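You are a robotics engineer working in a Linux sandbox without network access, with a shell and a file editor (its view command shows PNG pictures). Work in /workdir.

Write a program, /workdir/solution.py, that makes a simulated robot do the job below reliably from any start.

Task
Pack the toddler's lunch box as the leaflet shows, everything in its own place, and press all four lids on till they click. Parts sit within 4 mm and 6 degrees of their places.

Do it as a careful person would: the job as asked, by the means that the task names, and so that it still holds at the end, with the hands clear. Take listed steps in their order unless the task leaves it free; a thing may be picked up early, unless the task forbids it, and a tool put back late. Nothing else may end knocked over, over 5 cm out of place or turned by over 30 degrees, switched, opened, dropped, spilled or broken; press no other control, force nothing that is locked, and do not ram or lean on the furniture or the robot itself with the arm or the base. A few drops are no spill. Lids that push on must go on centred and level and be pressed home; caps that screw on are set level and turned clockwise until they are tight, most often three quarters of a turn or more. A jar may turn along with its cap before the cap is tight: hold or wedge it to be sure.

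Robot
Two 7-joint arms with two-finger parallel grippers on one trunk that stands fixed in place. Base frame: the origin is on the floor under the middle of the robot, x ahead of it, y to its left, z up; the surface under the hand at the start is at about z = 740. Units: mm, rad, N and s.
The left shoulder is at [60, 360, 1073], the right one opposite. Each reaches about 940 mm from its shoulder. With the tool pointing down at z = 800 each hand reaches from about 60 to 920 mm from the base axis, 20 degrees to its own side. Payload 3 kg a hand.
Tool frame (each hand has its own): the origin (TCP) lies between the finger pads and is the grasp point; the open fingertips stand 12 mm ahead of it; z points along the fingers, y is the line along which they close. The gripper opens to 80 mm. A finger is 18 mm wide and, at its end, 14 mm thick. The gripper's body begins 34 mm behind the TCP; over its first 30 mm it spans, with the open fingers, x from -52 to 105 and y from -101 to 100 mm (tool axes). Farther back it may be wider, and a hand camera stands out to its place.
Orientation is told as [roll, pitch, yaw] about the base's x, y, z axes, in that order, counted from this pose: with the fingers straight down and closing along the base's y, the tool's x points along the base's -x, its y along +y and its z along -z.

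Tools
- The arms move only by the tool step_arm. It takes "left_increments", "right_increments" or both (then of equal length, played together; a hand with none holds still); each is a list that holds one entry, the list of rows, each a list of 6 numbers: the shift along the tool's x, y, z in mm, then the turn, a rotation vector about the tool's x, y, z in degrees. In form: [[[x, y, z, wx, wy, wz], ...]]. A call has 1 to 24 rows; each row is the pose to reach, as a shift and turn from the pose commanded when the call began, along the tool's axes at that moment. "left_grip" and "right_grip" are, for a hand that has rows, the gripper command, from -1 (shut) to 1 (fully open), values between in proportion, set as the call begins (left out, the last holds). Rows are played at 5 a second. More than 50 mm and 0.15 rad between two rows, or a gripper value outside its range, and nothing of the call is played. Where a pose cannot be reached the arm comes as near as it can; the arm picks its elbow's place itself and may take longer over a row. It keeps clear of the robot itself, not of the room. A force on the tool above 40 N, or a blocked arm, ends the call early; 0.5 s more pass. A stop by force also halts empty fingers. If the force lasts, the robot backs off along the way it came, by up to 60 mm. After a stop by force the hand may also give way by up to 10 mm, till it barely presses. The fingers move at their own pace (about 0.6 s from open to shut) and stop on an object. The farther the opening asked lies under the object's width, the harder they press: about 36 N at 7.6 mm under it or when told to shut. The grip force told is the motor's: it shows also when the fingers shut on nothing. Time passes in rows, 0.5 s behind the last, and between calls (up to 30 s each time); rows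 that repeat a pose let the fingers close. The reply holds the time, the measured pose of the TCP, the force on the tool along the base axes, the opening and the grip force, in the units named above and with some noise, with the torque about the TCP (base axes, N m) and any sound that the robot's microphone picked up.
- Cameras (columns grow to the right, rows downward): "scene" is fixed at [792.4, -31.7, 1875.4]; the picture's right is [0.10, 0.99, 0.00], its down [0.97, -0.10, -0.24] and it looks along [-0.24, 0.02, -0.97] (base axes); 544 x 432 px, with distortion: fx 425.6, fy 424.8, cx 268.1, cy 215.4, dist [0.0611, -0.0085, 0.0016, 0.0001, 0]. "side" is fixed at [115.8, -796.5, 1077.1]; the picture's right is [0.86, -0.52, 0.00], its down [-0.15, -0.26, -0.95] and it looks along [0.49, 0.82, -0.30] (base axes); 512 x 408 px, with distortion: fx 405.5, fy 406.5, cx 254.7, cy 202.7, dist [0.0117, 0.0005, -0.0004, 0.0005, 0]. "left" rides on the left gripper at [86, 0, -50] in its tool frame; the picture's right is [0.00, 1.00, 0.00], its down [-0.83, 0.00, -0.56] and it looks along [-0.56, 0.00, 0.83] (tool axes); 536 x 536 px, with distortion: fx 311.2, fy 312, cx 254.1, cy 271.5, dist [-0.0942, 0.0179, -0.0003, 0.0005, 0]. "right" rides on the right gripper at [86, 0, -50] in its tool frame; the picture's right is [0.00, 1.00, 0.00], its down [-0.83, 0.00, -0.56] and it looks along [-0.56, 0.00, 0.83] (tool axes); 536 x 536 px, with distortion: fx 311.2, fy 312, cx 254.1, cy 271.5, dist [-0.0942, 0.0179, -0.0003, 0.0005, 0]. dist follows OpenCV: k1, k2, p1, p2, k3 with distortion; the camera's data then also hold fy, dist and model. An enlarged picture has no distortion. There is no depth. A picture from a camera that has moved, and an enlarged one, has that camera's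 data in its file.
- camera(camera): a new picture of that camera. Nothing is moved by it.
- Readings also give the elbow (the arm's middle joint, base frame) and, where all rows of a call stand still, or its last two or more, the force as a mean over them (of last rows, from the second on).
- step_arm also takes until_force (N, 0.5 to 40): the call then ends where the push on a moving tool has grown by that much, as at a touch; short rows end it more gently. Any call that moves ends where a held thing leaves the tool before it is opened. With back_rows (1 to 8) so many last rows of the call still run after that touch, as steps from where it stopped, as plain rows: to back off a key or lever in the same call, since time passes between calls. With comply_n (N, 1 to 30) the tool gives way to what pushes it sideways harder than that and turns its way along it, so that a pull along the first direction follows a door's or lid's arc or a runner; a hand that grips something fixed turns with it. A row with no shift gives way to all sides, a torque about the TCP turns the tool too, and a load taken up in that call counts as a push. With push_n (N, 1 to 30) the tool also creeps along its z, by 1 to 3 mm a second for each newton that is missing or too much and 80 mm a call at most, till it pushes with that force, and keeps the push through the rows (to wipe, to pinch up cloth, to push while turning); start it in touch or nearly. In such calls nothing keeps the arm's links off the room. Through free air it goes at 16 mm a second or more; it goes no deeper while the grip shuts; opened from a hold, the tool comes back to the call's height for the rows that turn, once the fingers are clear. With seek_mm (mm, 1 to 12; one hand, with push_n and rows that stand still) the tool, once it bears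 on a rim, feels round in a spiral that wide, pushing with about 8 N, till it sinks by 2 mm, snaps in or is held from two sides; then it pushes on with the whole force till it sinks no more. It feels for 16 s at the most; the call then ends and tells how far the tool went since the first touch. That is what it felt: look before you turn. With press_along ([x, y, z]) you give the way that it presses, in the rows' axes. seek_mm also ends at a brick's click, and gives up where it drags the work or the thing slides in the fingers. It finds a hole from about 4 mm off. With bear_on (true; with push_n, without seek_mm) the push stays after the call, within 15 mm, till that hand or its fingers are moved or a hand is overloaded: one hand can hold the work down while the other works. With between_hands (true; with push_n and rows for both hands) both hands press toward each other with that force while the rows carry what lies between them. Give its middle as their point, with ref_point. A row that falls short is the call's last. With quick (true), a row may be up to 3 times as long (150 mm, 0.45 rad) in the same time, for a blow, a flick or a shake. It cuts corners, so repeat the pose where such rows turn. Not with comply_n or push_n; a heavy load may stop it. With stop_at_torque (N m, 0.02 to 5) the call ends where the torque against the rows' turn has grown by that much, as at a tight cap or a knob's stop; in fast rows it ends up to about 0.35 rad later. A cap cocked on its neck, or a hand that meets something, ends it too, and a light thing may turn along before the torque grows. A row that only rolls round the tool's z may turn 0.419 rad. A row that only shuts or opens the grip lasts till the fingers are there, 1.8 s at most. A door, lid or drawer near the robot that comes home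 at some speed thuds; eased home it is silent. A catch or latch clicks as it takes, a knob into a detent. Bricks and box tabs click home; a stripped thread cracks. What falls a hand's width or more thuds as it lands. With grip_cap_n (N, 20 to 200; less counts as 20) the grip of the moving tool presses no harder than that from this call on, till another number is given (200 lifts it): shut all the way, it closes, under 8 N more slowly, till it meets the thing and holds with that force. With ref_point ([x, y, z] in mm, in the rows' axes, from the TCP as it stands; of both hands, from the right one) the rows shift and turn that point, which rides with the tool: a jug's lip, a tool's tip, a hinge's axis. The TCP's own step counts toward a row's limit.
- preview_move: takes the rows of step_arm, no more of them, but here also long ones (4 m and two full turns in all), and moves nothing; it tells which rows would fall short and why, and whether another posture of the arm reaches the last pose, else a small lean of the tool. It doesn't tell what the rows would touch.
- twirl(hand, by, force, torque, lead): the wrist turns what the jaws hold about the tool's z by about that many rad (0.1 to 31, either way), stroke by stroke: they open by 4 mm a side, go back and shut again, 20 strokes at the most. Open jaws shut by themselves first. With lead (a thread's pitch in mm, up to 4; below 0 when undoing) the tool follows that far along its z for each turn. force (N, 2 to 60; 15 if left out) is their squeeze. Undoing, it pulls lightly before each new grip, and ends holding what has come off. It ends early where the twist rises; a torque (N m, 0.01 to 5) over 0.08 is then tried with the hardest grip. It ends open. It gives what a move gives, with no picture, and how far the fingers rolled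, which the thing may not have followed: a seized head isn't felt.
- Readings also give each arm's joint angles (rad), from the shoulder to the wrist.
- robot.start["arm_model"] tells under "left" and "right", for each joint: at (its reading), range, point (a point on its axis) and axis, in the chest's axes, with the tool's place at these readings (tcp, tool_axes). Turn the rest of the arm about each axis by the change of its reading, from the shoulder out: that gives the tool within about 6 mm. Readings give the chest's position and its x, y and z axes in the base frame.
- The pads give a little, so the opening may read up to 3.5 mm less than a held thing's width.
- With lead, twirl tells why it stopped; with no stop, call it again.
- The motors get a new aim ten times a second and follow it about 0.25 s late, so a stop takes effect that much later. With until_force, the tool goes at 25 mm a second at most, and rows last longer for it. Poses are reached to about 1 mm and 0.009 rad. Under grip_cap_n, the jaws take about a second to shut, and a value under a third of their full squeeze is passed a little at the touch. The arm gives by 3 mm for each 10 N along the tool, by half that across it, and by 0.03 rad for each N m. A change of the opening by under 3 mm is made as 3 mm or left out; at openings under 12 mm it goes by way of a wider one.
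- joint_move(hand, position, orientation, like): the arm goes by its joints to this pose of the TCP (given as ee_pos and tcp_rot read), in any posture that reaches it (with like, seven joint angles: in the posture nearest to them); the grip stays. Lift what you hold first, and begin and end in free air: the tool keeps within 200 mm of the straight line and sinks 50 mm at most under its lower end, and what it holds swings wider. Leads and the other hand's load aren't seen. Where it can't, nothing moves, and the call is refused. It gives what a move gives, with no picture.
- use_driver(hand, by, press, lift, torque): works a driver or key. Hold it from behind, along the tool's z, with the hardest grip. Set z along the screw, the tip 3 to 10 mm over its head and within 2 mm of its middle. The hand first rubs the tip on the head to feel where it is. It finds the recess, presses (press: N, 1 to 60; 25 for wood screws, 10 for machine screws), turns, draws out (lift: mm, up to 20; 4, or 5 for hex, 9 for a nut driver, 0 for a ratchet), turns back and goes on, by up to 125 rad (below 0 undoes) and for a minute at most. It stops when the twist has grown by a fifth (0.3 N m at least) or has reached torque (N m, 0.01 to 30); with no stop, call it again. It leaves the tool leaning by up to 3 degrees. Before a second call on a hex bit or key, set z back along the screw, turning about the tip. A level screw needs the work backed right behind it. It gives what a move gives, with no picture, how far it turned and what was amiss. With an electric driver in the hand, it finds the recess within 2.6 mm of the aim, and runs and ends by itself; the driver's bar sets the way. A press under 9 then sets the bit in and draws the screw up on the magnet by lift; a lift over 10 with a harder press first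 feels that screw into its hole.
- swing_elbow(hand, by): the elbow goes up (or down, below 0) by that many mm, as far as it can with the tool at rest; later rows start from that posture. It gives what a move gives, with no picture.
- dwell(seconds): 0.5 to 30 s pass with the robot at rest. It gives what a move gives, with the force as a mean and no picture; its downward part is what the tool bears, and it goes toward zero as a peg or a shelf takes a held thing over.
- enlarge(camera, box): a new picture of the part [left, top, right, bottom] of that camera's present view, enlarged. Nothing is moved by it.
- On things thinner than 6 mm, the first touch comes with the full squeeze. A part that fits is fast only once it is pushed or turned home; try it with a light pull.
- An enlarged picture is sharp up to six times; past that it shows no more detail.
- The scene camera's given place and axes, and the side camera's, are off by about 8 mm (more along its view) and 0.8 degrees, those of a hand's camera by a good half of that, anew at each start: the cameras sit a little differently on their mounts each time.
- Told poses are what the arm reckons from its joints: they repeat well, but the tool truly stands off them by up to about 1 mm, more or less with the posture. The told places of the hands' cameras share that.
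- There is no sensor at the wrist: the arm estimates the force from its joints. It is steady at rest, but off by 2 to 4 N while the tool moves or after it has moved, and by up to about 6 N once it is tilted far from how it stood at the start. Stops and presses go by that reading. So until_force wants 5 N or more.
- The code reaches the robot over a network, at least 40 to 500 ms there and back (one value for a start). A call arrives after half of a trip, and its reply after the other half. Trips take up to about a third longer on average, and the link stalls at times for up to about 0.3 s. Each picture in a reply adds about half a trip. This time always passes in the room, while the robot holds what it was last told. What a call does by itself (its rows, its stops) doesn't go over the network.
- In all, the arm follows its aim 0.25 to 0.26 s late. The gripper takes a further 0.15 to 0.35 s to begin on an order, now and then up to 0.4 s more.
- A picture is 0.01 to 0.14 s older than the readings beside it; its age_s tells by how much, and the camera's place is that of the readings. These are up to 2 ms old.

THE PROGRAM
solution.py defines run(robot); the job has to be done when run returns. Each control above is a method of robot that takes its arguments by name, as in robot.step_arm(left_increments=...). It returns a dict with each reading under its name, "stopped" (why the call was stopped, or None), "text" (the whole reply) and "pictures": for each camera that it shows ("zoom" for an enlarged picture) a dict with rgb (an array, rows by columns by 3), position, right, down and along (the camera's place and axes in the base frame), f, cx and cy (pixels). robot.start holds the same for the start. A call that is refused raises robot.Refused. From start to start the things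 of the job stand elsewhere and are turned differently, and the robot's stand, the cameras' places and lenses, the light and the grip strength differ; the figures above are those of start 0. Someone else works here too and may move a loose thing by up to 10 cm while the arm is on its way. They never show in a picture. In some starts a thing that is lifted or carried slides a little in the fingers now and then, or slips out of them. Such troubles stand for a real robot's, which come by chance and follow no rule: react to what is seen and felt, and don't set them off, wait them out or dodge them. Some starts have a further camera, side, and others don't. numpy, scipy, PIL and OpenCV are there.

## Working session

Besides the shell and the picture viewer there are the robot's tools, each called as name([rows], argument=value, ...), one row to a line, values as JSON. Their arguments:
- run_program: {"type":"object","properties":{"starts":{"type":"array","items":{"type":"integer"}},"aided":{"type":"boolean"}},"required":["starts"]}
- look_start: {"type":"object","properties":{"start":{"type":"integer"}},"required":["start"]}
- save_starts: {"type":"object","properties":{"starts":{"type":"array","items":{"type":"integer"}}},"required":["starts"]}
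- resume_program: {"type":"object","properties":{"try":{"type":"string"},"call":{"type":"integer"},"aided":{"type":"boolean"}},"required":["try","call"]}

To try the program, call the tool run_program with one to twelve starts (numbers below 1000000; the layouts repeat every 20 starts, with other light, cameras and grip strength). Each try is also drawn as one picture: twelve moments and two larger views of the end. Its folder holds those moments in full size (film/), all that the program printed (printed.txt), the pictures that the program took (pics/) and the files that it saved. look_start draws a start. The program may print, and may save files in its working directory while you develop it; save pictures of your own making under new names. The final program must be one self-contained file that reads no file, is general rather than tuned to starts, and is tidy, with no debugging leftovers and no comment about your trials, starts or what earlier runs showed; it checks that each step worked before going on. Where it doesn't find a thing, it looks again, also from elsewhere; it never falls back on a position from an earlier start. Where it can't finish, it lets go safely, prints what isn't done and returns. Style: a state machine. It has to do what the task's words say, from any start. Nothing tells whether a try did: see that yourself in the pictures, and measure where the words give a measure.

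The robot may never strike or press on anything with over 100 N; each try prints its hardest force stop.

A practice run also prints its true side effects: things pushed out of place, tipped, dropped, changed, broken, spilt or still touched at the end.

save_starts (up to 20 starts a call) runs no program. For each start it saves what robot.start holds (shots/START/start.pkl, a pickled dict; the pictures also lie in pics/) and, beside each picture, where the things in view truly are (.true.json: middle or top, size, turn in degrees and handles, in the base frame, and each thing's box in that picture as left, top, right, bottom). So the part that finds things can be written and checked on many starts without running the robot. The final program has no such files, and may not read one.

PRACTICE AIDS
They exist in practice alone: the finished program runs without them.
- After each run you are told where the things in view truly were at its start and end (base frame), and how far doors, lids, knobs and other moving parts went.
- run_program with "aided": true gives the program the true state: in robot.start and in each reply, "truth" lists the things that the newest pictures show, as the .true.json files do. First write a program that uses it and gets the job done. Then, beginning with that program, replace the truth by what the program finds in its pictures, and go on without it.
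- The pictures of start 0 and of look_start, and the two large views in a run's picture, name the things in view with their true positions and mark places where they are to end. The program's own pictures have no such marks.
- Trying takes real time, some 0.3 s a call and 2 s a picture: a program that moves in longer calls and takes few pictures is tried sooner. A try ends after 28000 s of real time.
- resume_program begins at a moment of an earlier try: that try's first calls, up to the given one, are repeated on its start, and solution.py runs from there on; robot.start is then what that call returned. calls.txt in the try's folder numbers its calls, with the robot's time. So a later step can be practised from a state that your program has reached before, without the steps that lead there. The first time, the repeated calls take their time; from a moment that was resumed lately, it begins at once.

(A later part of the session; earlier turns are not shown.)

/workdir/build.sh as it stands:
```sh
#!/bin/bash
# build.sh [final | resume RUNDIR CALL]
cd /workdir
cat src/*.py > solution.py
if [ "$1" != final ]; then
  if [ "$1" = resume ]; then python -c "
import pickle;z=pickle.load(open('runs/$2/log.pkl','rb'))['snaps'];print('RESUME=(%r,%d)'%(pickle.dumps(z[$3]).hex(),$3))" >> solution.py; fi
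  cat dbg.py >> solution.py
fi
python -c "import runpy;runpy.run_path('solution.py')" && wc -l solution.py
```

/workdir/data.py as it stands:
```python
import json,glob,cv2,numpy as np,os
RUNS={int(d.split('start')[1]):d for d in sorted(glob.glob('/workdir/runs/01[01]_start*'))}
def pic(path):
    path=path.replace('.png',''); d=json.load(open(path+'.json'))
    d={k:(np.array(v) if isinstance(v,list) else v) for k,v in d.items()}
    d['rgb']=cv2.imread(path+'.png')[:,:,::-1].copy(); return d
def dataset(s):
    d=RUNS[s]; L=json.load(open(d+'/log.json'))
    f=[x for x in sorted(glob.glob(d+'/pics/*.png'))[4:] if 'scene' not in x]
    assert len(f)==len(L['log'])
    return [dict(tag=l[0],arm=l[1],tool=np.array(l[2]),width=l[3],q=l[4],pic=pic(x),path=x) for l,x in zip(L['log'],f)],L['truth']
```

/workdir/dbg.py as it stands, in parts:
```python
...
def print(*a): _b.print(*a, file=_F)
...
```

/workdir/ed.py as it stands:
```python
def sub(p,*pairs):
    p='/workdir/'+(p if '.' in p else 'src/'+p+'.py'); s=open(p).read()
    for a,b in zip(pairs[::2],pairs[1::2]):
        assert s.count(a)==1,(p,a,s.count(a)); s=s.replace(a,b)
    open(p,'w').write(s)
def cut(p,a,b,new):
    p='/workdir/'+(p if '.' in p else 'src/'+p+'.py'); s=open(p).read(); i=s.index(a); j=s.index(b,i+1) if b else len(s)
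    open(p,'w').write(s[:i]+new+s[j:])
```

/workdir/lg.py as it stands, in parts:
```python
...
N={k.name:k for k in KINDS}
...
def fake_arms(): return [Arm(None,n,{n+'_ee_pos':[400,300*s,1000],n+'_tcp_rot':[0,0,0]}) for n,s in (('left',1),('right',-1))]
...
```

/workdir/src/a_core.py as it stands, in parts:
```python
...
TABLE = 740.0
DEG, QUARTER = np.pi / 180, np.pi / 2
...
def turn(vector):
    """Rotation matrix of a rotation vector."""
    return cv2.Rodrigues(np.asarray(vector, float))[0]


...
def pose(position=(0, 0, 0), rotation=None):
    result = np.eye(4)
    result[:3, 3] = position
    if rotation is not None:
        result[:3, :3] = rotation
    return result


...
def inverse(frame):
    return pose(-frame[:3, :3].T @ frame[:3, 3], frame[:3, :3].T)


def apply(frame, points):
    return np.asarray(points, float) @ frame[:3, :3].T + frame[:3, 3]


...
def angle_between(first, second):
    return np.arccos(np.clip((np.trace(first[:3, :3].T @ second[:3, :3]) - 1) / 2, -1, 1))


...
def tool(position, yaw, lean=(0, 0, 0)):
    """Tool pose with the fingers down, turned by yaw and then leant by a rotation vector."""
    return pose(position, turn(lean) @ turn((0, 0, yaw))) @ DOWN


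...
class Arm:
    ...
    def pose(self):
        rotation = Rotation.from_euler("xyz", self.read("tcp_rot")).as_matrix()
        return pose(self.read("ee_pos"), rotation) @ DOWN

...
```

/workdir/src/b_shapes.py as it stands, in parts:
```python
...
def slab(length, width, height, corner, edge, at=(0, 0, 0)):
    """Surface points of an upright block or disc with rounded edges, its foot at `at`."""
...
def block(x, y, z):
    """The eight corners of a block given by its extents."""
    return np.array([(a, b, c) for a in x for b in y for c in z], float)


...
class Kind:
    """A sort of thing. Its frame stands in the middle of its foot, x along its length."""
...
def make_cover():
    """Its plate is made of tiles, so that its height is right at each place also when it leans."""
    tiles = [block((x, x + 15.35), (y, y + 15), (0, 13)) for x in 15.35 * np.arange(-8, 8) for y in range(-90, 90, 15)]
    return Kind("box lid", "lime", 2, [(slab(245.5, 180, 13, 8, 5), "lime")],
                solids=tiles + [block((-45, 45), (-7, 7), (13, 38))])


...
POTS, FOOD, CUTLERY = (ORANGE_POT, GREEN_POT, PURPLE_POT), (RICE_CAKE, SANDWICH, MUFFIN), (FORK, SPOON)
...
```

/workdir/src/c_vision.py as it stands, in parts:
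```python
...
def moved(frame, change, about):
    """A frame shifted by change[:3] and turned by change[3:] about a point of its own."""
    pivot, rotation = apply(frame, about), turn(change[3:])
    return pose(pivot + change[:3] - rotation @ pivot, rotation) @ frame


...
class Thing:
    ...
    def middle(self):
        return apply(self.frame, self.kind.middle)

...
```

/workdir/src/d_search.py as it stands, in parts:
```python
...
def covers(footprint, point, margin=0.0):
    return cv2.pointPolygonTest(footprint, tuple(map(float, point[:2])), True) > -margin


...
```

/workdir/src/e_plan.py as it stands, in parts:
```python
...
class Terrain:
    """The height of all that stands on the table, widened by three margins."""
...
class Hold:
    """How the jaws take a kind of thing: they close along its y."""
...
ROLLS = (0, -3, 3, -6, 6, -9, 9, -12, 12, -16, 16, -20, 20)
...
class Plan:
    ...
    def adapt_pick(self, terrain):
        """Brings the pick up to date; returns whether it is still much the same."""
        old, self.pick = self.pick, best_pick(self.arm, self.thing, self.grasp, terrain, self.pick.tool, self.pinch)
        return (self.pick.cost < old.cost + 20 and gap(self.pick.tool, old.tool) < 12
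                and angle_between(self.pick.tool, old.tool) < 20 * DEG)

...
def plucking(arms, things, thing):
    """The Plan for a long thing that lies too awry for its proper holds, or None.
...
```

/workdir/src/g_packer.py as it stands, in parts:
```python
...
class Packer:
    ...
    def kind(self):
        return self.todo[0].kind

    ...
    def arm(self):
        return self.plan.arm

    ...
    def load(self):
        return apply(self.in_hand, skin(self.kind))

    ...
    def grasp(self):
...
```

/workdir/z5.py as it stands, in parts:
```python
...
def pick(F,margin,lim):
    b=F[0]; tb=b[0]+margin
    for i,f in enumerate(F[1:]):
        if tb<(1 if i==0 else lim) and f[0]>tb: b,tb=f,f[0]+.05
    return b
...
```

View /workdir/a.png

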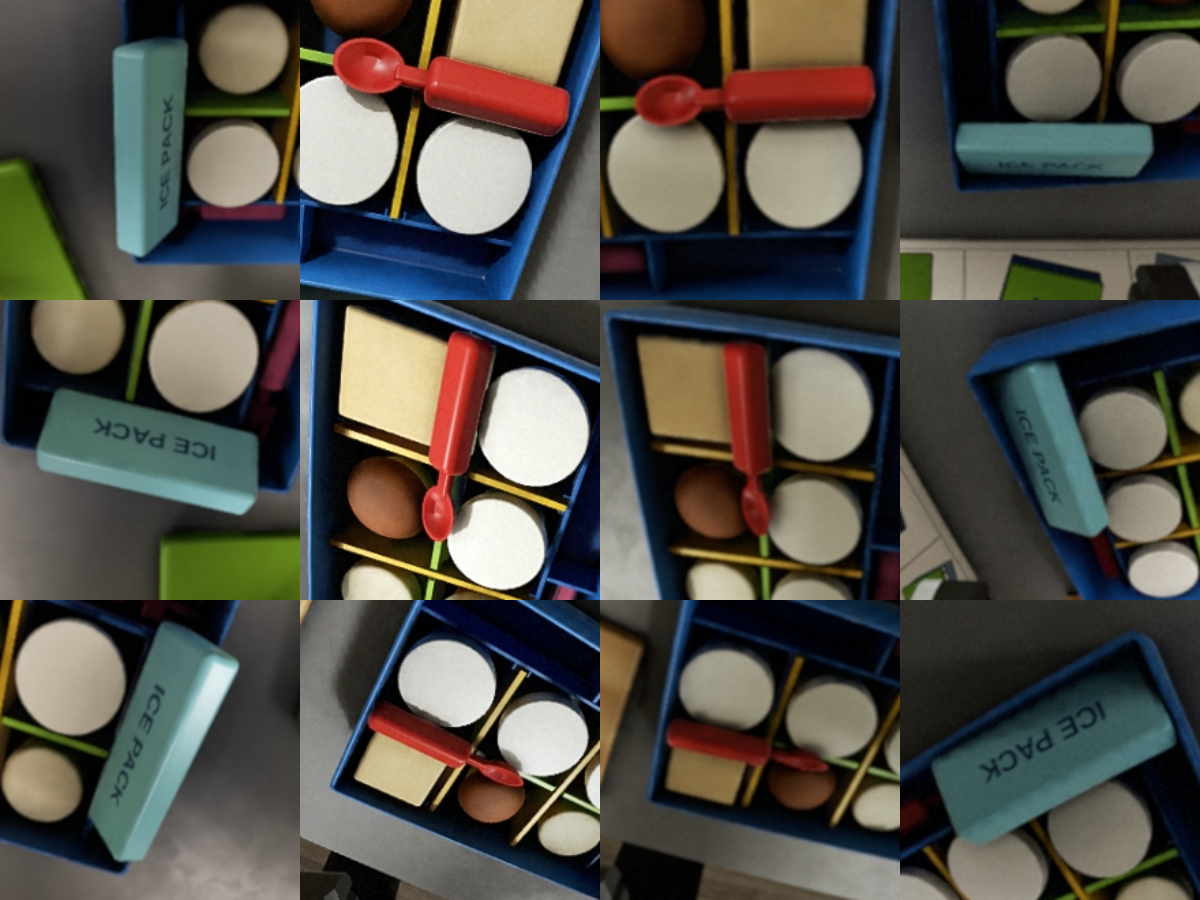

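```bash
cd /workdir; python - <<'E'
from ed import sub, cut
sub('a_core','from scipy.spatial.transform import Rotation','from scipy.spatial import ConvexHull\nfrom scipy.spatial.transform import Rotation')
sub('e_plan','''        solids = [apply(thing.frame, solid) for thing in things for solid in thing.kind.solids]
        for solid in sorted(solids, key=lambda solid: solid[:, 2].max()):
            corners = ((solid[:, 1::-1] - self.origin[::-1]) * 16).astype(np.int32)
            cv2.fillConvexPoly(heights, cv2.convexHull(corners), float(solid[:, 2].max() - TABLE), shift=4)
        heights = np.maximum(heights, least)
''','''        solids = [(thing.leans, apply(thing.frame, solid) - (*self.origin, TABLE))
                  for thing in things for solid in thing.kind.solids]
        for leans, solid in sorted(solids, key=lambda entry: (entry[0], entry[1][:, 2].max())):
            canvas, corners = np.zeros_like(heights) if leans else heights, (solid[:, 1::-1] * 16).astype(np.int32)
            cv2.fillConvexPoly(canvas, cv2.convexHull(corners), float(solid[:, 2].max()), shift=4)
            if leans:
                cells, faces = np.nonzero(canvas), ConvexHull(solid).equations
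                faces = faces[faces[:, 2] > 0.05]
                roof = ((np.transpose(cells) @ faces[:, :2].T + faces[:, 3]) / -faces[:, 2]).min(1)
                heights[cells] = np.maximum(heights[cells], roof)
        heights = np.maximum(heights, least)
''')
sub('c_vision','''    @property
    def footprint(self):''','''    @property
    def leans(self):
        return bool(angle_between(self.frame, self.straightened) > 3 * DEG)

    @property
    def footprint(self):''')
sub('f_bench','if angle_between(thing.frame, thing.straightened) > 3 * DEG:','if thing.leans:')
cut('b_shapes','def make_cover():','def make_leaflet','''def make_cover():
    plate = block((-122.8, 122.8), (-90, 90), (0, 13))
    return Kind("box lid", "lime", 2, [(slab(245.5, 180, 13, 8, 5), "lime")],
                solids=[plate, block((-45, 45), (-7, 7), (13, 38))])


''')
sub('e_plan','if abs(exact[2, 1]) < 0.45 and','if abs(exact[2, 1]) < (0.65 if pinch else 0.45) and')
sub('e_plan','yield pads, Hold(0, width, 0, spare=7 - stagger / 2)','yield pads, Hold(0, width, 0, rolls=(0,) if stagger else ROLLS[::3], spare=11 - stagger / 2)')
E
cat > q4.py <<'E'
from lg import *
rng=np.random.default_rng(0)
for d,W in pickle.load(open('awry.pkl','rb')):
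    W=[Thing(N[k],f) for k,f in W]; t=W[-1]; t.perched=True; f0=t.frame
    t0=time.time(); p=plucking(fake_arms(),W,t)
    print(d,t.middle,'%.1fs'%(time.time()-t0), p and (p.arm.name,round(p.cost),p.grasp[:3,3],'w%.0f o%.0f l%.1f'%(p.pinch.width,p.pick.opening,p.pick.fall),p.pick.tool[:3,2].round(2)*100,'roll%.0f'%(np.arcsin(p.pick.tool[2,1])/DEG),'rel%.0f'%(np.arcsin((inverse(t.frame)@p.pick.tool)[2,1])/DEG)))
    r=[]
    for k in range(4):
        t.frame=moved(f0,rng.normal(size=6)*[.8,.8,.8,.02,.02,.02],t.kind.middle); r.append(p and p.adapt_pick(Terrain(W))); 
        if p: p=plucking(fake_arms(),W,t)
    print('   ',r)
E
python q4.py
```

```text
068_start336 [709.4 104.5 783.5] 0.9s ('left', 11, array([45. ,  0. ,  8.7]), 'w24 o43 l0.0', array([   1.,  -10., -100.]), 'roll1', 'rel0')
    [np.True_, np.True_, np.True_, np.True_]
068_start331 [ 674.4 -189.6  797.1] 0.9s ('right', 10, array([ 1.9,  0. , 22.8]), 'w50 o69 l3.1', array([  -6.,    4., -100.]), 'roll2', 'rel-60')
    [np.True_, np.True_, np.True_, np.True_]
068_start337 [ 587.  -150.5  797.9] 1.0s ('left', 11, array([-25.1,  -0. ,  22.8]), 'w50 o69 l0.0', array([   2.,   -7., -100.]), 'roll-4', 'rel-60')
    [np.True_, np.True_, np.True_, np.True_]
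071_start344 [637.8 -97.9 798.1] 1.3s ('right', 42, array([ 1.9,  0. , 45.6]), 'w20 o34 l0.0', array([ 10.,  41., -91.]), 'roll-24', 'rel6')
    [np.True_, np.True_, np.False_, np.True_]
071_start347 [682.1  90.9 791.6] 1.0s ('right', 99, array([ 9. ,  0. , 15.5]), 'w16 o30 l10.2', array([ 26.,  27., -93.]), 'roll-17', 'rel15')
    [np.True_, np.True_, np.True_, np.True_]
071_start349 [573.9 -34.5 793.6] 1.1s ('left', 21, array([-9. ,  0. ,  7.8]), 'w23 o42 l10.4', array([  -8.,    2., -100.]), 'roll-4', 'rel-40')
    [np.True_, np.True_, np.False_, np.True_]
071_start348 [587.8  10.9 789.6] 0.8s ('left', 22, array([28.9,  0. , 22.8]), 'w50 o69 l6.8', array([ -4., -13., -99.]), 'roll-3', 'rel-60')
    [np.False_, np.False_, np.True_, np.True_]
```

```bash
cd /workdir; python - <<'E'
from ed import sub, cut
sub('e_plan','''                yield pads, Hold(0, width, 0, rolls=(0,) if stagger else ROLLS[::3], spare=11 - stagger / 2)''',
'''                yield pads, Hold(0, width, 0, spare=11.5 - stagger / 4) if roll % 90 else Hold(0, width, 0, rolls=ROLLS, spare=7)''')
sub('e_plan','np.arange(36) * 10 * DEG):\n        across = pose((offset, 0, 0), turn((roll, 0, 0)))','range(0, 360, 6)):\n        across = pose((offset, 0, 0), turn((roll * DEG, 0, 0)))')
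sub('g_packer','''        if self.kind in CUTLERY and not covers(bench.box.footprint, found.middle):
''','''        if self.kind in CUTLERY and not (covers(bench.box.footprint, found.middle) and found.middle[2] < TABLE + 40):
''')
E
python q4.py; cat hk_div.txt
```

```text
068_start336 [709.4 104.5 783.5] 1.7s ('left', 11, array([45. ,  0. ,  8.7]), 'w24 o43 l0.0', array([   1.,  -10., -100.]), 'roll1', 'rel0')
    [np.True_, np.True_, np.True_, np.True_]
068_start331 [ 674.4 -189.6  797.1] 2.9s ('right', 9, array([ 1.9,  0. , 22.8]), 'w50 o69 l3.1', array([  -6.,    4., -100.]), 'roll2', 'rel-60')
    [np.True_, np.True_, np.True_, np.True_]
068_start337 [ 587.  -150.5  797.9] 3.1s ('left', 11, array([-25.1,  -0. ,  22.8]), 'w50 o69 l0.0', array([   2.,   -7., -100.]), 'roll-4', 'rel-60')
    [np.True_, np.True_, np.True_, np.True_]
071_start344 [637.8 -97.9 798.1] 2.0s ('right', 42, array([ 1.9,  0. , 45.6]), 'w20 o34 l0.0', array([ 10.,  41., -91.]), 'roll24', 'rel-6')
    [np.True_, np.True_, np.True_, np.True_]
071_start347 [682.1  90.9 791.6] 1.5s ('left', 36, array([9. , 0. , 7.8]), 'w22 o36 l8.7', array([  7., -70., -71.]), 'roll3', 'rel-30')
    [np.True_, np.True_, np.False_, np.True_]
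071_start349 [573.9 -34.5 793.6] 1.4s ('left', 12, array([0. , 0. , 7.8]), 'w22 o41 l8.2', array([  -1.,    2., -100.]), 'roll-0', 'rel-36')
    [np.True_, np.True_, np.True_, np.True_]
071_start348 [587.8  10.9 789.6] 2.0s ('left', 18, array([ 1.9,  0. , 22.8]), 'w50 o69 l7.1', array([-14., -14., -98.]), 'roll-9', 'rel-66')
    [np.True_, np.True_, np.True_, np.True_]
ONLY=3
PRE='''
import random
rnd=random.Random(int(P.robot.start['left_ee_pos'][0]*10))
fracs={k:rnd.uniform(0.03,0.55) for k in (3,2,1)}
_carry=Packer.carry; done=[]
def carry(s):
    if len(s.todo) not in done:
        done.append(len(s.todo)); a=s.arm; frac=fracs[len(s.todo)]
        b.rise(a,s.load)
        corners=route(a, shifted(s.plan.place.tool,UP*12), a.opening, s.load, Terrain(b.things,RIM))
        fr=a.line(a.pose,corners[0],20)+a.line(corners[0],corners[-2],20); k=int(frac*len(fr))
        a.move(fr[k]); a.move(fr[min(k+5,len(fr)-1)],opening=14,step=30); a.grip(0)
        raise Fault('emulated drop %.2f at %s'%(frac,a.pose[:3,3]))
    return _carry(s)
Packer.carry=carry
'''
```

```bash
cd /workdir; cat > hk_seek.txt <<'E'
HOOK='''
P.last_seen=np.array(SEEN,float); P.faults=1; P.todo=P.todo[:1]
'''
E
./build.sh resume 071_start347 423; echo "SEEN=(682,91,791)" >> solution.py; cat hk_seek.txt >> solution.py
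```

```text
2381 solution.py
```

resume_program(try="071_start347", call=423, aided=true)

```text
start 347: the program ran to its end; ended at 952 s after 59 calls; force stops 0; side effects: none; picture: runs/072_start347/film.png
truly, at the start (base frame, mm): lunch box middle [702.0, 32.0, 768.0], turned -87.0 degrees; long divider middle [844.0, 327.0, 764.0], turned -88.0 degrees; short divider middle [772.0, 325.0, 764.0], turned -88.0 degrees; short divider middle [808.0, 326.0, 764.0], turned -88.0 degrees; purple snack pot middle [549.0, -348.0, 759.0], turned -64.0 degrees; green snack pot middle [641.0, -328.0, 759.0], turned -177.0 degrees; orange snack pot middle [650.0, -139.0, 759.0], turned 4.0 degrees; sandwich square middle [518.0, 327.0, 751.0], turned -157.0 degrees; rice cake middle [611.0, 262.0, 758.0], turned -9.0 degrees; sandwich square middle [564.0, 513.0, 751.0], turned -101.0 degrees; rice cake middle [792.0, 491.0, 748.0], turned -72.0 degrees; mini muffin middle [933.0, 300.0, 760.0], turned -94.0 degrees; ice pack middle [853.0, 29.0, 763.0], turned -114.0 degrees; chunky spoon middle [545.0, 108.0, 748.0], turned 119.0 degrees; chunky fork middle [519.0, -43.0, 748.0], turned 109.0 degrees; snack pot lid middle [537.0, -146.0, 745.0], turned 97.0 degrees
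truly, at the end (base frame, mm): lunch box middle [703.0, 31.0, 768.0], turned -87.0 degrees; long divider middle [684.0, 44.0, 762.0], turned -87.0 degrees; short divider middle [686.0, 10.0, 762.0], turned 3.0 degrees; short divider middle [682.0, 79.0, 762.0], turned 3.0 degrees; purple snack pot middle [715.0, 116.0, 763.0], turned -32.0 degrees; green snack pot middle [722.0, 48.0, 763.0], turned -145.0 degrees; orange snack pot middle [722.0, -21.0, 763.0], turned 22.0 degrees; sandwich square middle [645.0, 111.0, 755.0], turned -177.0 degrees; rice cake middle [654.0, -26.0, 768.0], turned -97.0 degrees; sandwich square middle [641.0, 110.0, 777.0], turned -175.0 degrees; rice cake middle [655.0, -26.0, 752.0], turned -70.0 degrees; mini muffin middle [650.0, 43.0, 764.0], turned 45.0 degrees; ice pack middle [853.0, 29.0, 763.0], turned -114.0 degrees; chunky spoon middle [766.0, 93.0, 752.0], turned -87.0 degrees; chunky fork middle [772.0, -23.0, 752.0], turned -87.0 degrees; snack pot lid middle [715.0, 116.0, 781.0], turned 127.0 degrees
```

```bash
cd /workdir; cut -c1-200 runs/072_start347/dbg.txt | grep -v load_in | head -40; ./build.sh resume 071_start344 453; echo "SEEN=(638,-98,798)" >> solution.py; cat hk_seek.txt >> solution.py
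```

```text
FIND spoon #423 t825 cpu1 j3 0.3 0.2
    follow_box lunch box v428 s0.96 n230 d[0.2 0.  0. ] a0.1 err[-0.5  0.6 -0.6] y-0.1 t0/0
  plan left c136 at[681.7  91.4 790.5] pick t29 c134 o26 l6.7 g(9,p30) place z779 fall13 VIA [644.4 299.8 765.9] PINCH
    relocate spoon v432 s0.89 n65 d[-0.1 -0.5  0.1] a0.5 err[-0.4 -0.1 -0.4] y-0.8 t30/31
    relocate spoon v432 s0.91 n65 d[-0.2 -0.7  1.2] a2.6 err[-0.6 -0.3  0.7] y-0.9 t32/31
    close_in spoon v434 s0.79 n66 d[-0.2  0.1 -0. ] a0.6 err[-0.6  0.  -0.4] y-0.2 t30/31
    grasp #437 w16.8/39.8
    lower #444 d[ 0.1 -0.2  0.8] w16.8/40.1
spoon: it has been laid aside
    side_up spoon v-1 s0.84 n154 d[-0.   0.1  0.8] a0.5 err[-0.9  0.1  0.6] y0.2 t0/0
    side_up spoon v-1 s0.82 n155 d[-0.  -0.1  0.6] a0.3 err[-0.9 -0.   0.4] y0.0 t90/0
    side_up spoon v-1 s0.78 n155 d[-0.   0.   0.9] a0.3 err[-0.9  0.1  0.7] y-30.0 t180/0
    side_up spoon v-1 s0.78 n155 d[-0.1 -0.1  0.7] a0.2 err[-1.  -0.   0.5] y0.2 t90/0
  SIDE spoon roll 0 0.84+0.73=1.57 0.2 t0/0
  SIDE spoon roll 90 0.82+0.68=1.50 .0 t90/0
  SIDE spoon roll 180 0.78+0.62=1.40 0 t180/0
  SIDE spoon roll -90 0.78+0.67=1.45 .2 t90/0
  SEEK [(array([647.1, 300.1, 758.6]), 's0.86', np.False_, 'err[-0.9  0.1  0.6] y0.2 t0/0')] find
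FIND spoon #460 t910 cpu15 j3 0.4 0.2
  plan left c49 at[647.1 300.1 758.6] pick t0 c1 o35 l0.0 g(-16,p0) place z809 fall47  
    relocate spoon v462 s0.85 n77 d[-0.1 -0.1 -0.8] a0.0 err[-1.   0.  -0.2] y0.2 t0/0
    close_in spoon v464 s0.90 n76 d[-0.2 -0.2  0.3] a0.1 err[-1.2 -0.2  0.1] y0.4 t0/0
    grasp #467 w17.2/27.2
    follow_box lunch box v470 s1.00 n116 d[-0.7  0.7 -0.1] a0.2 err[-1.2  0.2 -0.8] y0.1 t0/0
    lower #474 d[ 0.  -0.1 -0.2] w17.2/27.4
    follow_box lunch box v478 s1.00 n195 d[-0.2  0.4 -0.1] a0.0 err[-1.4  0.7 -0.7] y0.1 t0/0
    measure spoon v478 s0.66 n67 d[-0.2 -0.7  0.1] a0.5 err[-1.4  0.2 -4.5] y-0.4 t0/0
    measure spoon v480 s0.72 n134 d[ 0.2 -0.2  0.2] a0.3 err[-1.3  0.  -4.4] y-0.1 t0/0
    CHECK off[-0.1 -0.9  0. ] TRUE-err[ 0.3  0.1 -0.2] y0.0 t0/0
FIND  #480 t946 cpu16 j3 0.3 0.2
     #482 unwind
The lunch box is packed and shut.
END #482 t952 cpu16
2381 solution.py
```

resume_program(try="071_start344", call=453, aided=true)

```text
start 344: the program ran to its end; ended at 1210 s after 108 calls; force stops 0; side effects: none; picture: runs/073_start344/film.png
truly, at the start (base frame, mm): lunch box middle [644.0, 8.0, 768.0], turned -94.0 degrees; long divider middle [791.0, 270.0, 764.0], turned -93.0 degrees; short divider middle [719.0, 274.0, 764.0], turned -93.0 degrees; short divider middle [755.0, 272.0, 764.0], turned -93.0 degrees; purple snack pot middle [604.0, -299.0, 759.0], turned 125.0 degrees; green snack pot middle [614.0, -403.0, 759.0], turned -75.0 degrees; orange snack pot middle [573.0, -189.0, 759.0], turned 66.0 degrees; sandwich square middle [497.0, 367.0, 760.0], turned -69.0 degrees; rice cake middle [596.0, 237.0, 758.0], turned -46.0 degrees; sandwich square middle [481.0, 250.0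, 756.0], turned -66.0 degrees; rice cake middle [688.0, 456.0, 748.0], turned -180.0 degrees; mini muffin middle [895.0, 303.0, 760.0], turned 145.0 degrees; ice pack middle [830.0, 33.0, 763.0], turned -66.0 degrees; chunky spoon middle [466.0, 90.0, 748.0], turned -95.0 degrees; chunky fork middle [504.0, -35.0, 748.0], turned -82.0 degrees; snack pot lid middle [480.0, -172.0, 745.0], turned 180.0 degrees
truly, at the end (base frame, mm): lunch box middle [647.0, 7.0, 768.0], turned -94.0 degrees; long divider middle [630.0, 23.0, 762.0], turned -94.0 degrees; short divider middle [627.0, -11.0, 762.0], turned -4.0 degrees; short divider middle [632.0, 57.0, 762.0], turned -4.0 degrees; purple snack pot middle [670.0, 90.0, 763.0], turned 166.0 degrees; green snack pot middle [664.0, 21.0, 763.0], turned -49.0 degrees; orange snack pot middle [658.0, -48.0, 763.0], turned 77.0 degrees; sandwich square middle [601.0, 94.0, 777.0], turned 175.0 degrees; rice cake middle [590.0, -43.0, 752.0], turned -21.0 degrees; sandwich square middle [601.0, 93.0, 755.0], turned 176.0 degrees; rice cake middle [591.0, -42.0, 768.0], turned -155.0 degrees; mini muffin middle [597.0, 26.0, 764.0], turned 141.0 degrees; ice pack middle [621.0, -94.0, 767.0], turned 176.0 degrees; chunky spoon middle [717.0, 61.0, 752.0], turned -94.0 degrees; chunky fork middle [708.0, -55.0, 752.0], turned -95.0 degrees; snack pot lid middle [664.0, 21.0, 781.0], turned 179.0 degrees
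```

```bash
cd /workdir; cut -c1-200 runs/073_start344/dbg.txt | grep -v load_in | head -40; ./build.sh resume 071_start348 489; echo "SEEN=(588,11,790)" >> solution.py; cat hk_seek.txt >> solution.py; sed -i 's/^P.last_seen=np/b.loose[:]=[t for t in b.loose if t.kind is not P.kind]; P.last_seen=np/' solution.py
```

```text
FIND ice pack #453 t946 cpu1 j3 0.5 0.1
    follow_box lunch box v459 s1.00 n216 d[-0.9  0.9  0.2] a0.2 err[-0.7  0.1 -0.5] y-0.1 t0/0
  plan right c42 at[637.4 -97.1 797.7] pick t24 c41 o34 l0.0 g(2,p0) place z786 fall0 VIA [801.2 -28.6 747.1] PINCH
    relocate ice pack v464 s0.92 n89 d[0.5 0.4 0. ] a0.0 err[ 0.9  0.4 -0.3] y0.8 t30/30
    relocate ice pack v464 s0.92 n89 d[0.4 0.3 0.4] a0.4 err[0.8 0.3 0.1] y0.8 t30/30
    close_in ice pack v466 s0.86 n82 d[ 0.2 -0.1  0.1] a0.1 err[ 1.1  0.3 -0.2] y0.9 t30/30
    grasp #469 w20.0/29.5
    lower #477 d[ 1.  -0.9 -0.4] w19.7/30.1
ice pack: it has been laid aside
     #482 unwind
  SEEK [(array([801.6, -55.5, 750. ]), 's0.97', True, 'err[ 0.6 -0.5 -0. ] y-0.4 t90/90')] find
FIND ice pack #488 t1036 cpu8 j3 0.1 0.7
  plan right c68 at[801.6 -55.5 750. ] pick t8 c4 o65 l0.0 g(-1,p90) place z771 fall0 VIA [583.9 256.1 760.1] 
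    relocate ice pack v491 s0.93 n88 d[-0.1  0.7  0.2] a0.2 err[0.5 0.2 0.2] y-0.6 t90/90
    close_in ice pack v493 s0.89 n66 d[ 0.3 -0.1  0.4] a0.1 err[0.8 0.1 0.6] y-0.6 t90/90
    grasp #496 w45.6/30.0
    lower #503 d[ 0.  -0.   0.3] w45.6/30.0
FIND ice pack #505 t1080 cpu15 j3 0.1 0.4
  plan left c58 at[600.  240.  760.5] pick t48 c16 o65 l0.0 g(50,p90) place z849 fall0 VIA [822.8 -40.  799.1] 
    relocate ice pack v508 s1.00 n82 d[ 2.4 -2.5 -0.4] a0.2 err[ 1.4 -1.6  0.1] y-0.7 t90/90
    close_in ice pack v510 s1.00 n83 d[ 0.2 -0.  -0.1] a0.1 err[ 1.6 -1.6 -0. ] y-0.6 t90/90
    grasp #513 w45.9/29.9
    lower #521 d[ 0.4 -0.5 -0.1] w45.9/30.0
FIND ice pack #523 t1127 cpu20 j3 0.7 0.0
  plan left c29 at[800.4 -40.6 799. ] pick t42 c14 o39 l0.0 g(40,p48) place z795 fall0 VIA [580. 320. 750.] 
    relocate ice pack v526 s0.97 n83 d[ 0.  -1.2 -0.3] a0.1 err[ 0.4 -1.8 -0.3] y-89.9 t90/90
    close_in ice pack v528 s0.85 n89 d[ 0.7 -0.3 -0.4] a0.4 err[ 1.  -2.1 -0.6] y89.6 t90/90
    grasp #531 w19.7/30.4
    lower #538 d[ 0.4 -0.  -1.1] w19.7/30.0
FIND ice pack #540 t1165 cpu22 j3 0.4 0.0
  plan left c21 at[580.5 320.  771.7] pick t0 c0 o39 l0.0 g(0,p0) place z809 fall19  
    relocate ice pack v542 s0.82 n89 d[ 0.7 -0.4  1.1] a0.5 err[ 0.2 -1.4 -0.2] y-0.6 t0/0
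    close_in ice pack v544 s0.77 n89 d[-0.  -0.   0.1] a0.1 err[ 0.2 -1.4 -0.1] y-0.5 t0/0
    grasp #547 w19.7/30.3
    follow_box lunch box v550 s1.00 n101 d[ 1.  -2.5  0.1] a0.1 err[ 0.3 -1.4 -0.6] y-0.2 t0/0
    lower #554 d[-0.1  0.3  0.3] w19.7/30.8
    follow_box lunch box v558 s1.00 n160 d[-0.3  0.1  0.2] a0.0 err[ 0.  -1.3 -0.5] y-0.2 t0/0
    measure ice pack v558 s0.62 n69 d[ 0.3  1.  -0.1] a0.1 err[ 0.9 -0.7 -0.3] y-0.2 t0/0
    measure ice pack v560 s0.77 n118 d[ 0.1 -0.  -0.1] a0.2 err[ 1.  -0.8 -0.3] y-0.1 t0/0
    CHECK off[0.3 1.  0. ] TRUE-err[ 0.9 -0.5 -0.2] y0.0 t0/0
2381 solution.py
```

resume_program(try="071_start348", call=489, aided=true)

```text
start 348: the program ran to its end; ended at 1157 s after 53 calls; force stops 0; side effects: none; picture: runs/074_start348/film.png
truly, at the start (base frame, mm): lunch box middle [524.0, 64.0, 768.0], turned -87.0 degrees; long divider middle [635.0, 296.0, 764.0], turned -89.0 degrees; short divider middle [563.0, 295.0, 764.0], turned -89.0 degrees; short divider middle [599.0, 296.0, 764.0], turned -89.0 degrees; purple snack pot middle [448.0, -260.0, 759.0], turned -93.0 degrees; green snack pot middle [450.0, -339.0, 759.0], turned -14.0 degrees; orange snack pot middle [462.0, -127.0, 759.0], turned -80.0 degrees; sandwich square middle [396.0, 476.0, 760.0], turned -170.0 degrees; rice cake middle [803.0, 373.0, 748.0], turned -135.0 degrees; sandwich square middle [426.0, 372.0, 761.0], turned -147.0 degrees; rice cake middle [583.0, 519.0, 748.0], turned -2.0 degrees; mini muffin middle [327.0, 277.0, 760.0], turned 101.0 degrees; ice pack middle [663.0, 54.0, 763.0], turned -103.0 degrees; chunky spoon middle [364.0, 117.0, 748.0], turned 88.0 degrees; chunky fork middle [317.0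, -16.0, 748.0], turned -85.0 degrees; snack pot lid middle [346.0, -143.0, 745.0], turned -100.0 degrees
truly, at the end (base frame, mm): lunch box middle [516.0, 65.0, 768.0], turned -88.0 degrees; long divider middle [498.0, 79.0, 762.0], turned -88.0 degrees; short divider middle [498.0, 44.0, 762.0], turned 2.0 degrees; short divider middle [496.0, 113.0, 762.0], turned 2.0 degrees; purple snack pot middle [536.0, 148.0, 763.0], turned -56.0 degrees; green snack pot middle [530.0, 81.0, 763.0], turned 34.0 degrees; orange snack pot middle [538.0, 11.0, 763.0], turned -78.0 degrees; sandwich square middle [466.0, 147.0, 777.0], turned -179.0 degrees; rice cake middle [468.0, 9.0, 752.0], turned -105.0 degrees; sandwich square middle [466.0, 147.0, 755.0], turned -178.0 degrees; rice cake middle [468.0, 9.0, 768.0], turned 14.0 degrees; mini muffin middle [466.0, 78.0, 764.0], turned 147.0 degrees; ice pack middle [502.0, -38.0, 767.0], turned -178.0 degrees; chunky spoon middle [586.0, 126.0, 752.0], turned -90.0 degrees; chunky fork middle [585.0, 13.0, 752.0], turned -87.0 degrees; snack pot lid middle [538.0, 11.0, 781.0], turned -71.0 degrees
```

```bash
cd /workdir; cut -c1-200 runs/074_start348/dbg.txt | grep -v load_in | head -40
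```

```text
FIND ice pack #489 t1024 cpu1 j3 0.3 0.6
    follow_box lunch box v495 s0.99 n128 d[-1.1  0.4 -0.3] a0.0 err[-0.8  0.6 -0.9] y0.3 t0/0
  plan left c25 at[586.3  11.1 789.7] pick t8 c17 o64 l4.1 g(-43,p60) place z782 fall0 VIA [452.2 314.5 763.8] PINCH
    relocate ice pack v499 s1.00 n90 d[-0.3 -0.  -0. ] a0.0 err[-2.1  1.1 -0.4] y-3.8 t56/57
    relocate ice pack v499 s1.00 n90 d[-0.3 -0.3 -0.4] a0.3 err[-2.1  0.8 -0.8] y-3.6 t56/57
    close_in ice pack v501 s0.99 n89 d[ 0.4 -0.1  0.2] a0.0 err[-1.7  0.9 -0.2] y-3.7 t56/57
    grasp #504 w51.9/43.5
ice pack: it did not come up with the hand
RECOVER ice pack #509 t1079 cpu10 j3 0.2 0.3
    follow_box lunch box v517 s0.08 n128 d[-0.   1.1 -0.1] a0.3 err[ 9.2 -1.3 -0.7] y1.6 t0/0
    follow_box lunch box v517 s1.00 n127 d[-9.6  2.9 -0.2] a1.4 err[-0.4  0.5 -0.8] y-0.1 t0/0
  SEEK [(array([581.2,  14.7, 786.4]), 's0.93', True, 'err[-0.8  0.7 -0.6] y0.2 t14/14')] find
FIND ice pack #519 t1099 cpu13 j3 0.4 0.3
  plan right c27 at[581.2  14.7 786.4] pick t14 c5 o39 l0.0 g(18,p0) place z809 fall19  
    relocate ice pack v523 s0.95 n65 d[ 0.8 -0.4 -0. ] a0.0 err[-0.   0.3 -0.6] y0.2 t14/14
    relocate ice pack v523 s0.96 n65 d[ 0.8 -0.3  0.2] a1.2 err[-0.   0.4 -0.4] y0.2 t13/14
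    close_in ice pack v525 s1.00 n65 d[-0.  -0.1  0.2] a0.1 err[-0.1  0.2 -0.4] y0.1 t14/14
    grasp #528 w19.5/43.9
    follow_box lunch box v531 s1.00 n94 d[ 0.6  0.1 -0.2] a0.2 err[ 0.2  0.6 -0.9] y-0.4 t0/0
    lower #535 d[0.4 0.1 0.3] w19.5/43.2
    follow_box lunch box v539 s1.00 n158 d[-0.3 -0.4 -0.2] a0.0 err[-0.1  0.3 -0.9] y-0.4 t0/0
    measure ice pack v539 s0.74 n69 d[ 0.8  0.9 -0.1] a0.4 err[-0.4  0.7 -0.3] y0.0 t0/0
    measure ice pack v541 s0.76 n112 d[ 0.1 -0.8 -0.3] a0.5 err[-0.4 -0.1 -0.5] y-0.5 t0/0
    CHECK off[0.9 0.1 0. ] TRUE-err[-0.4 -0.6 -0.2] y0.0 t0/0
FIND  #541 t1152 cpu14 j3 0.1 0.5
The lunch box is packed and shut.
END #542 t1156 cpu14
```

```bash
cd /workdir; ./build.sh; (echo "ONLY=3"; sed 's/^DROP=.*/DROP={1:(0.45,1.05),2:(0.45,1.05),3:(0.45,1.05)}/' hk_box.txt) > hk_div2.txt; cat hk_div2.txt >> solution.py
```

```text
2380 solution.py
```

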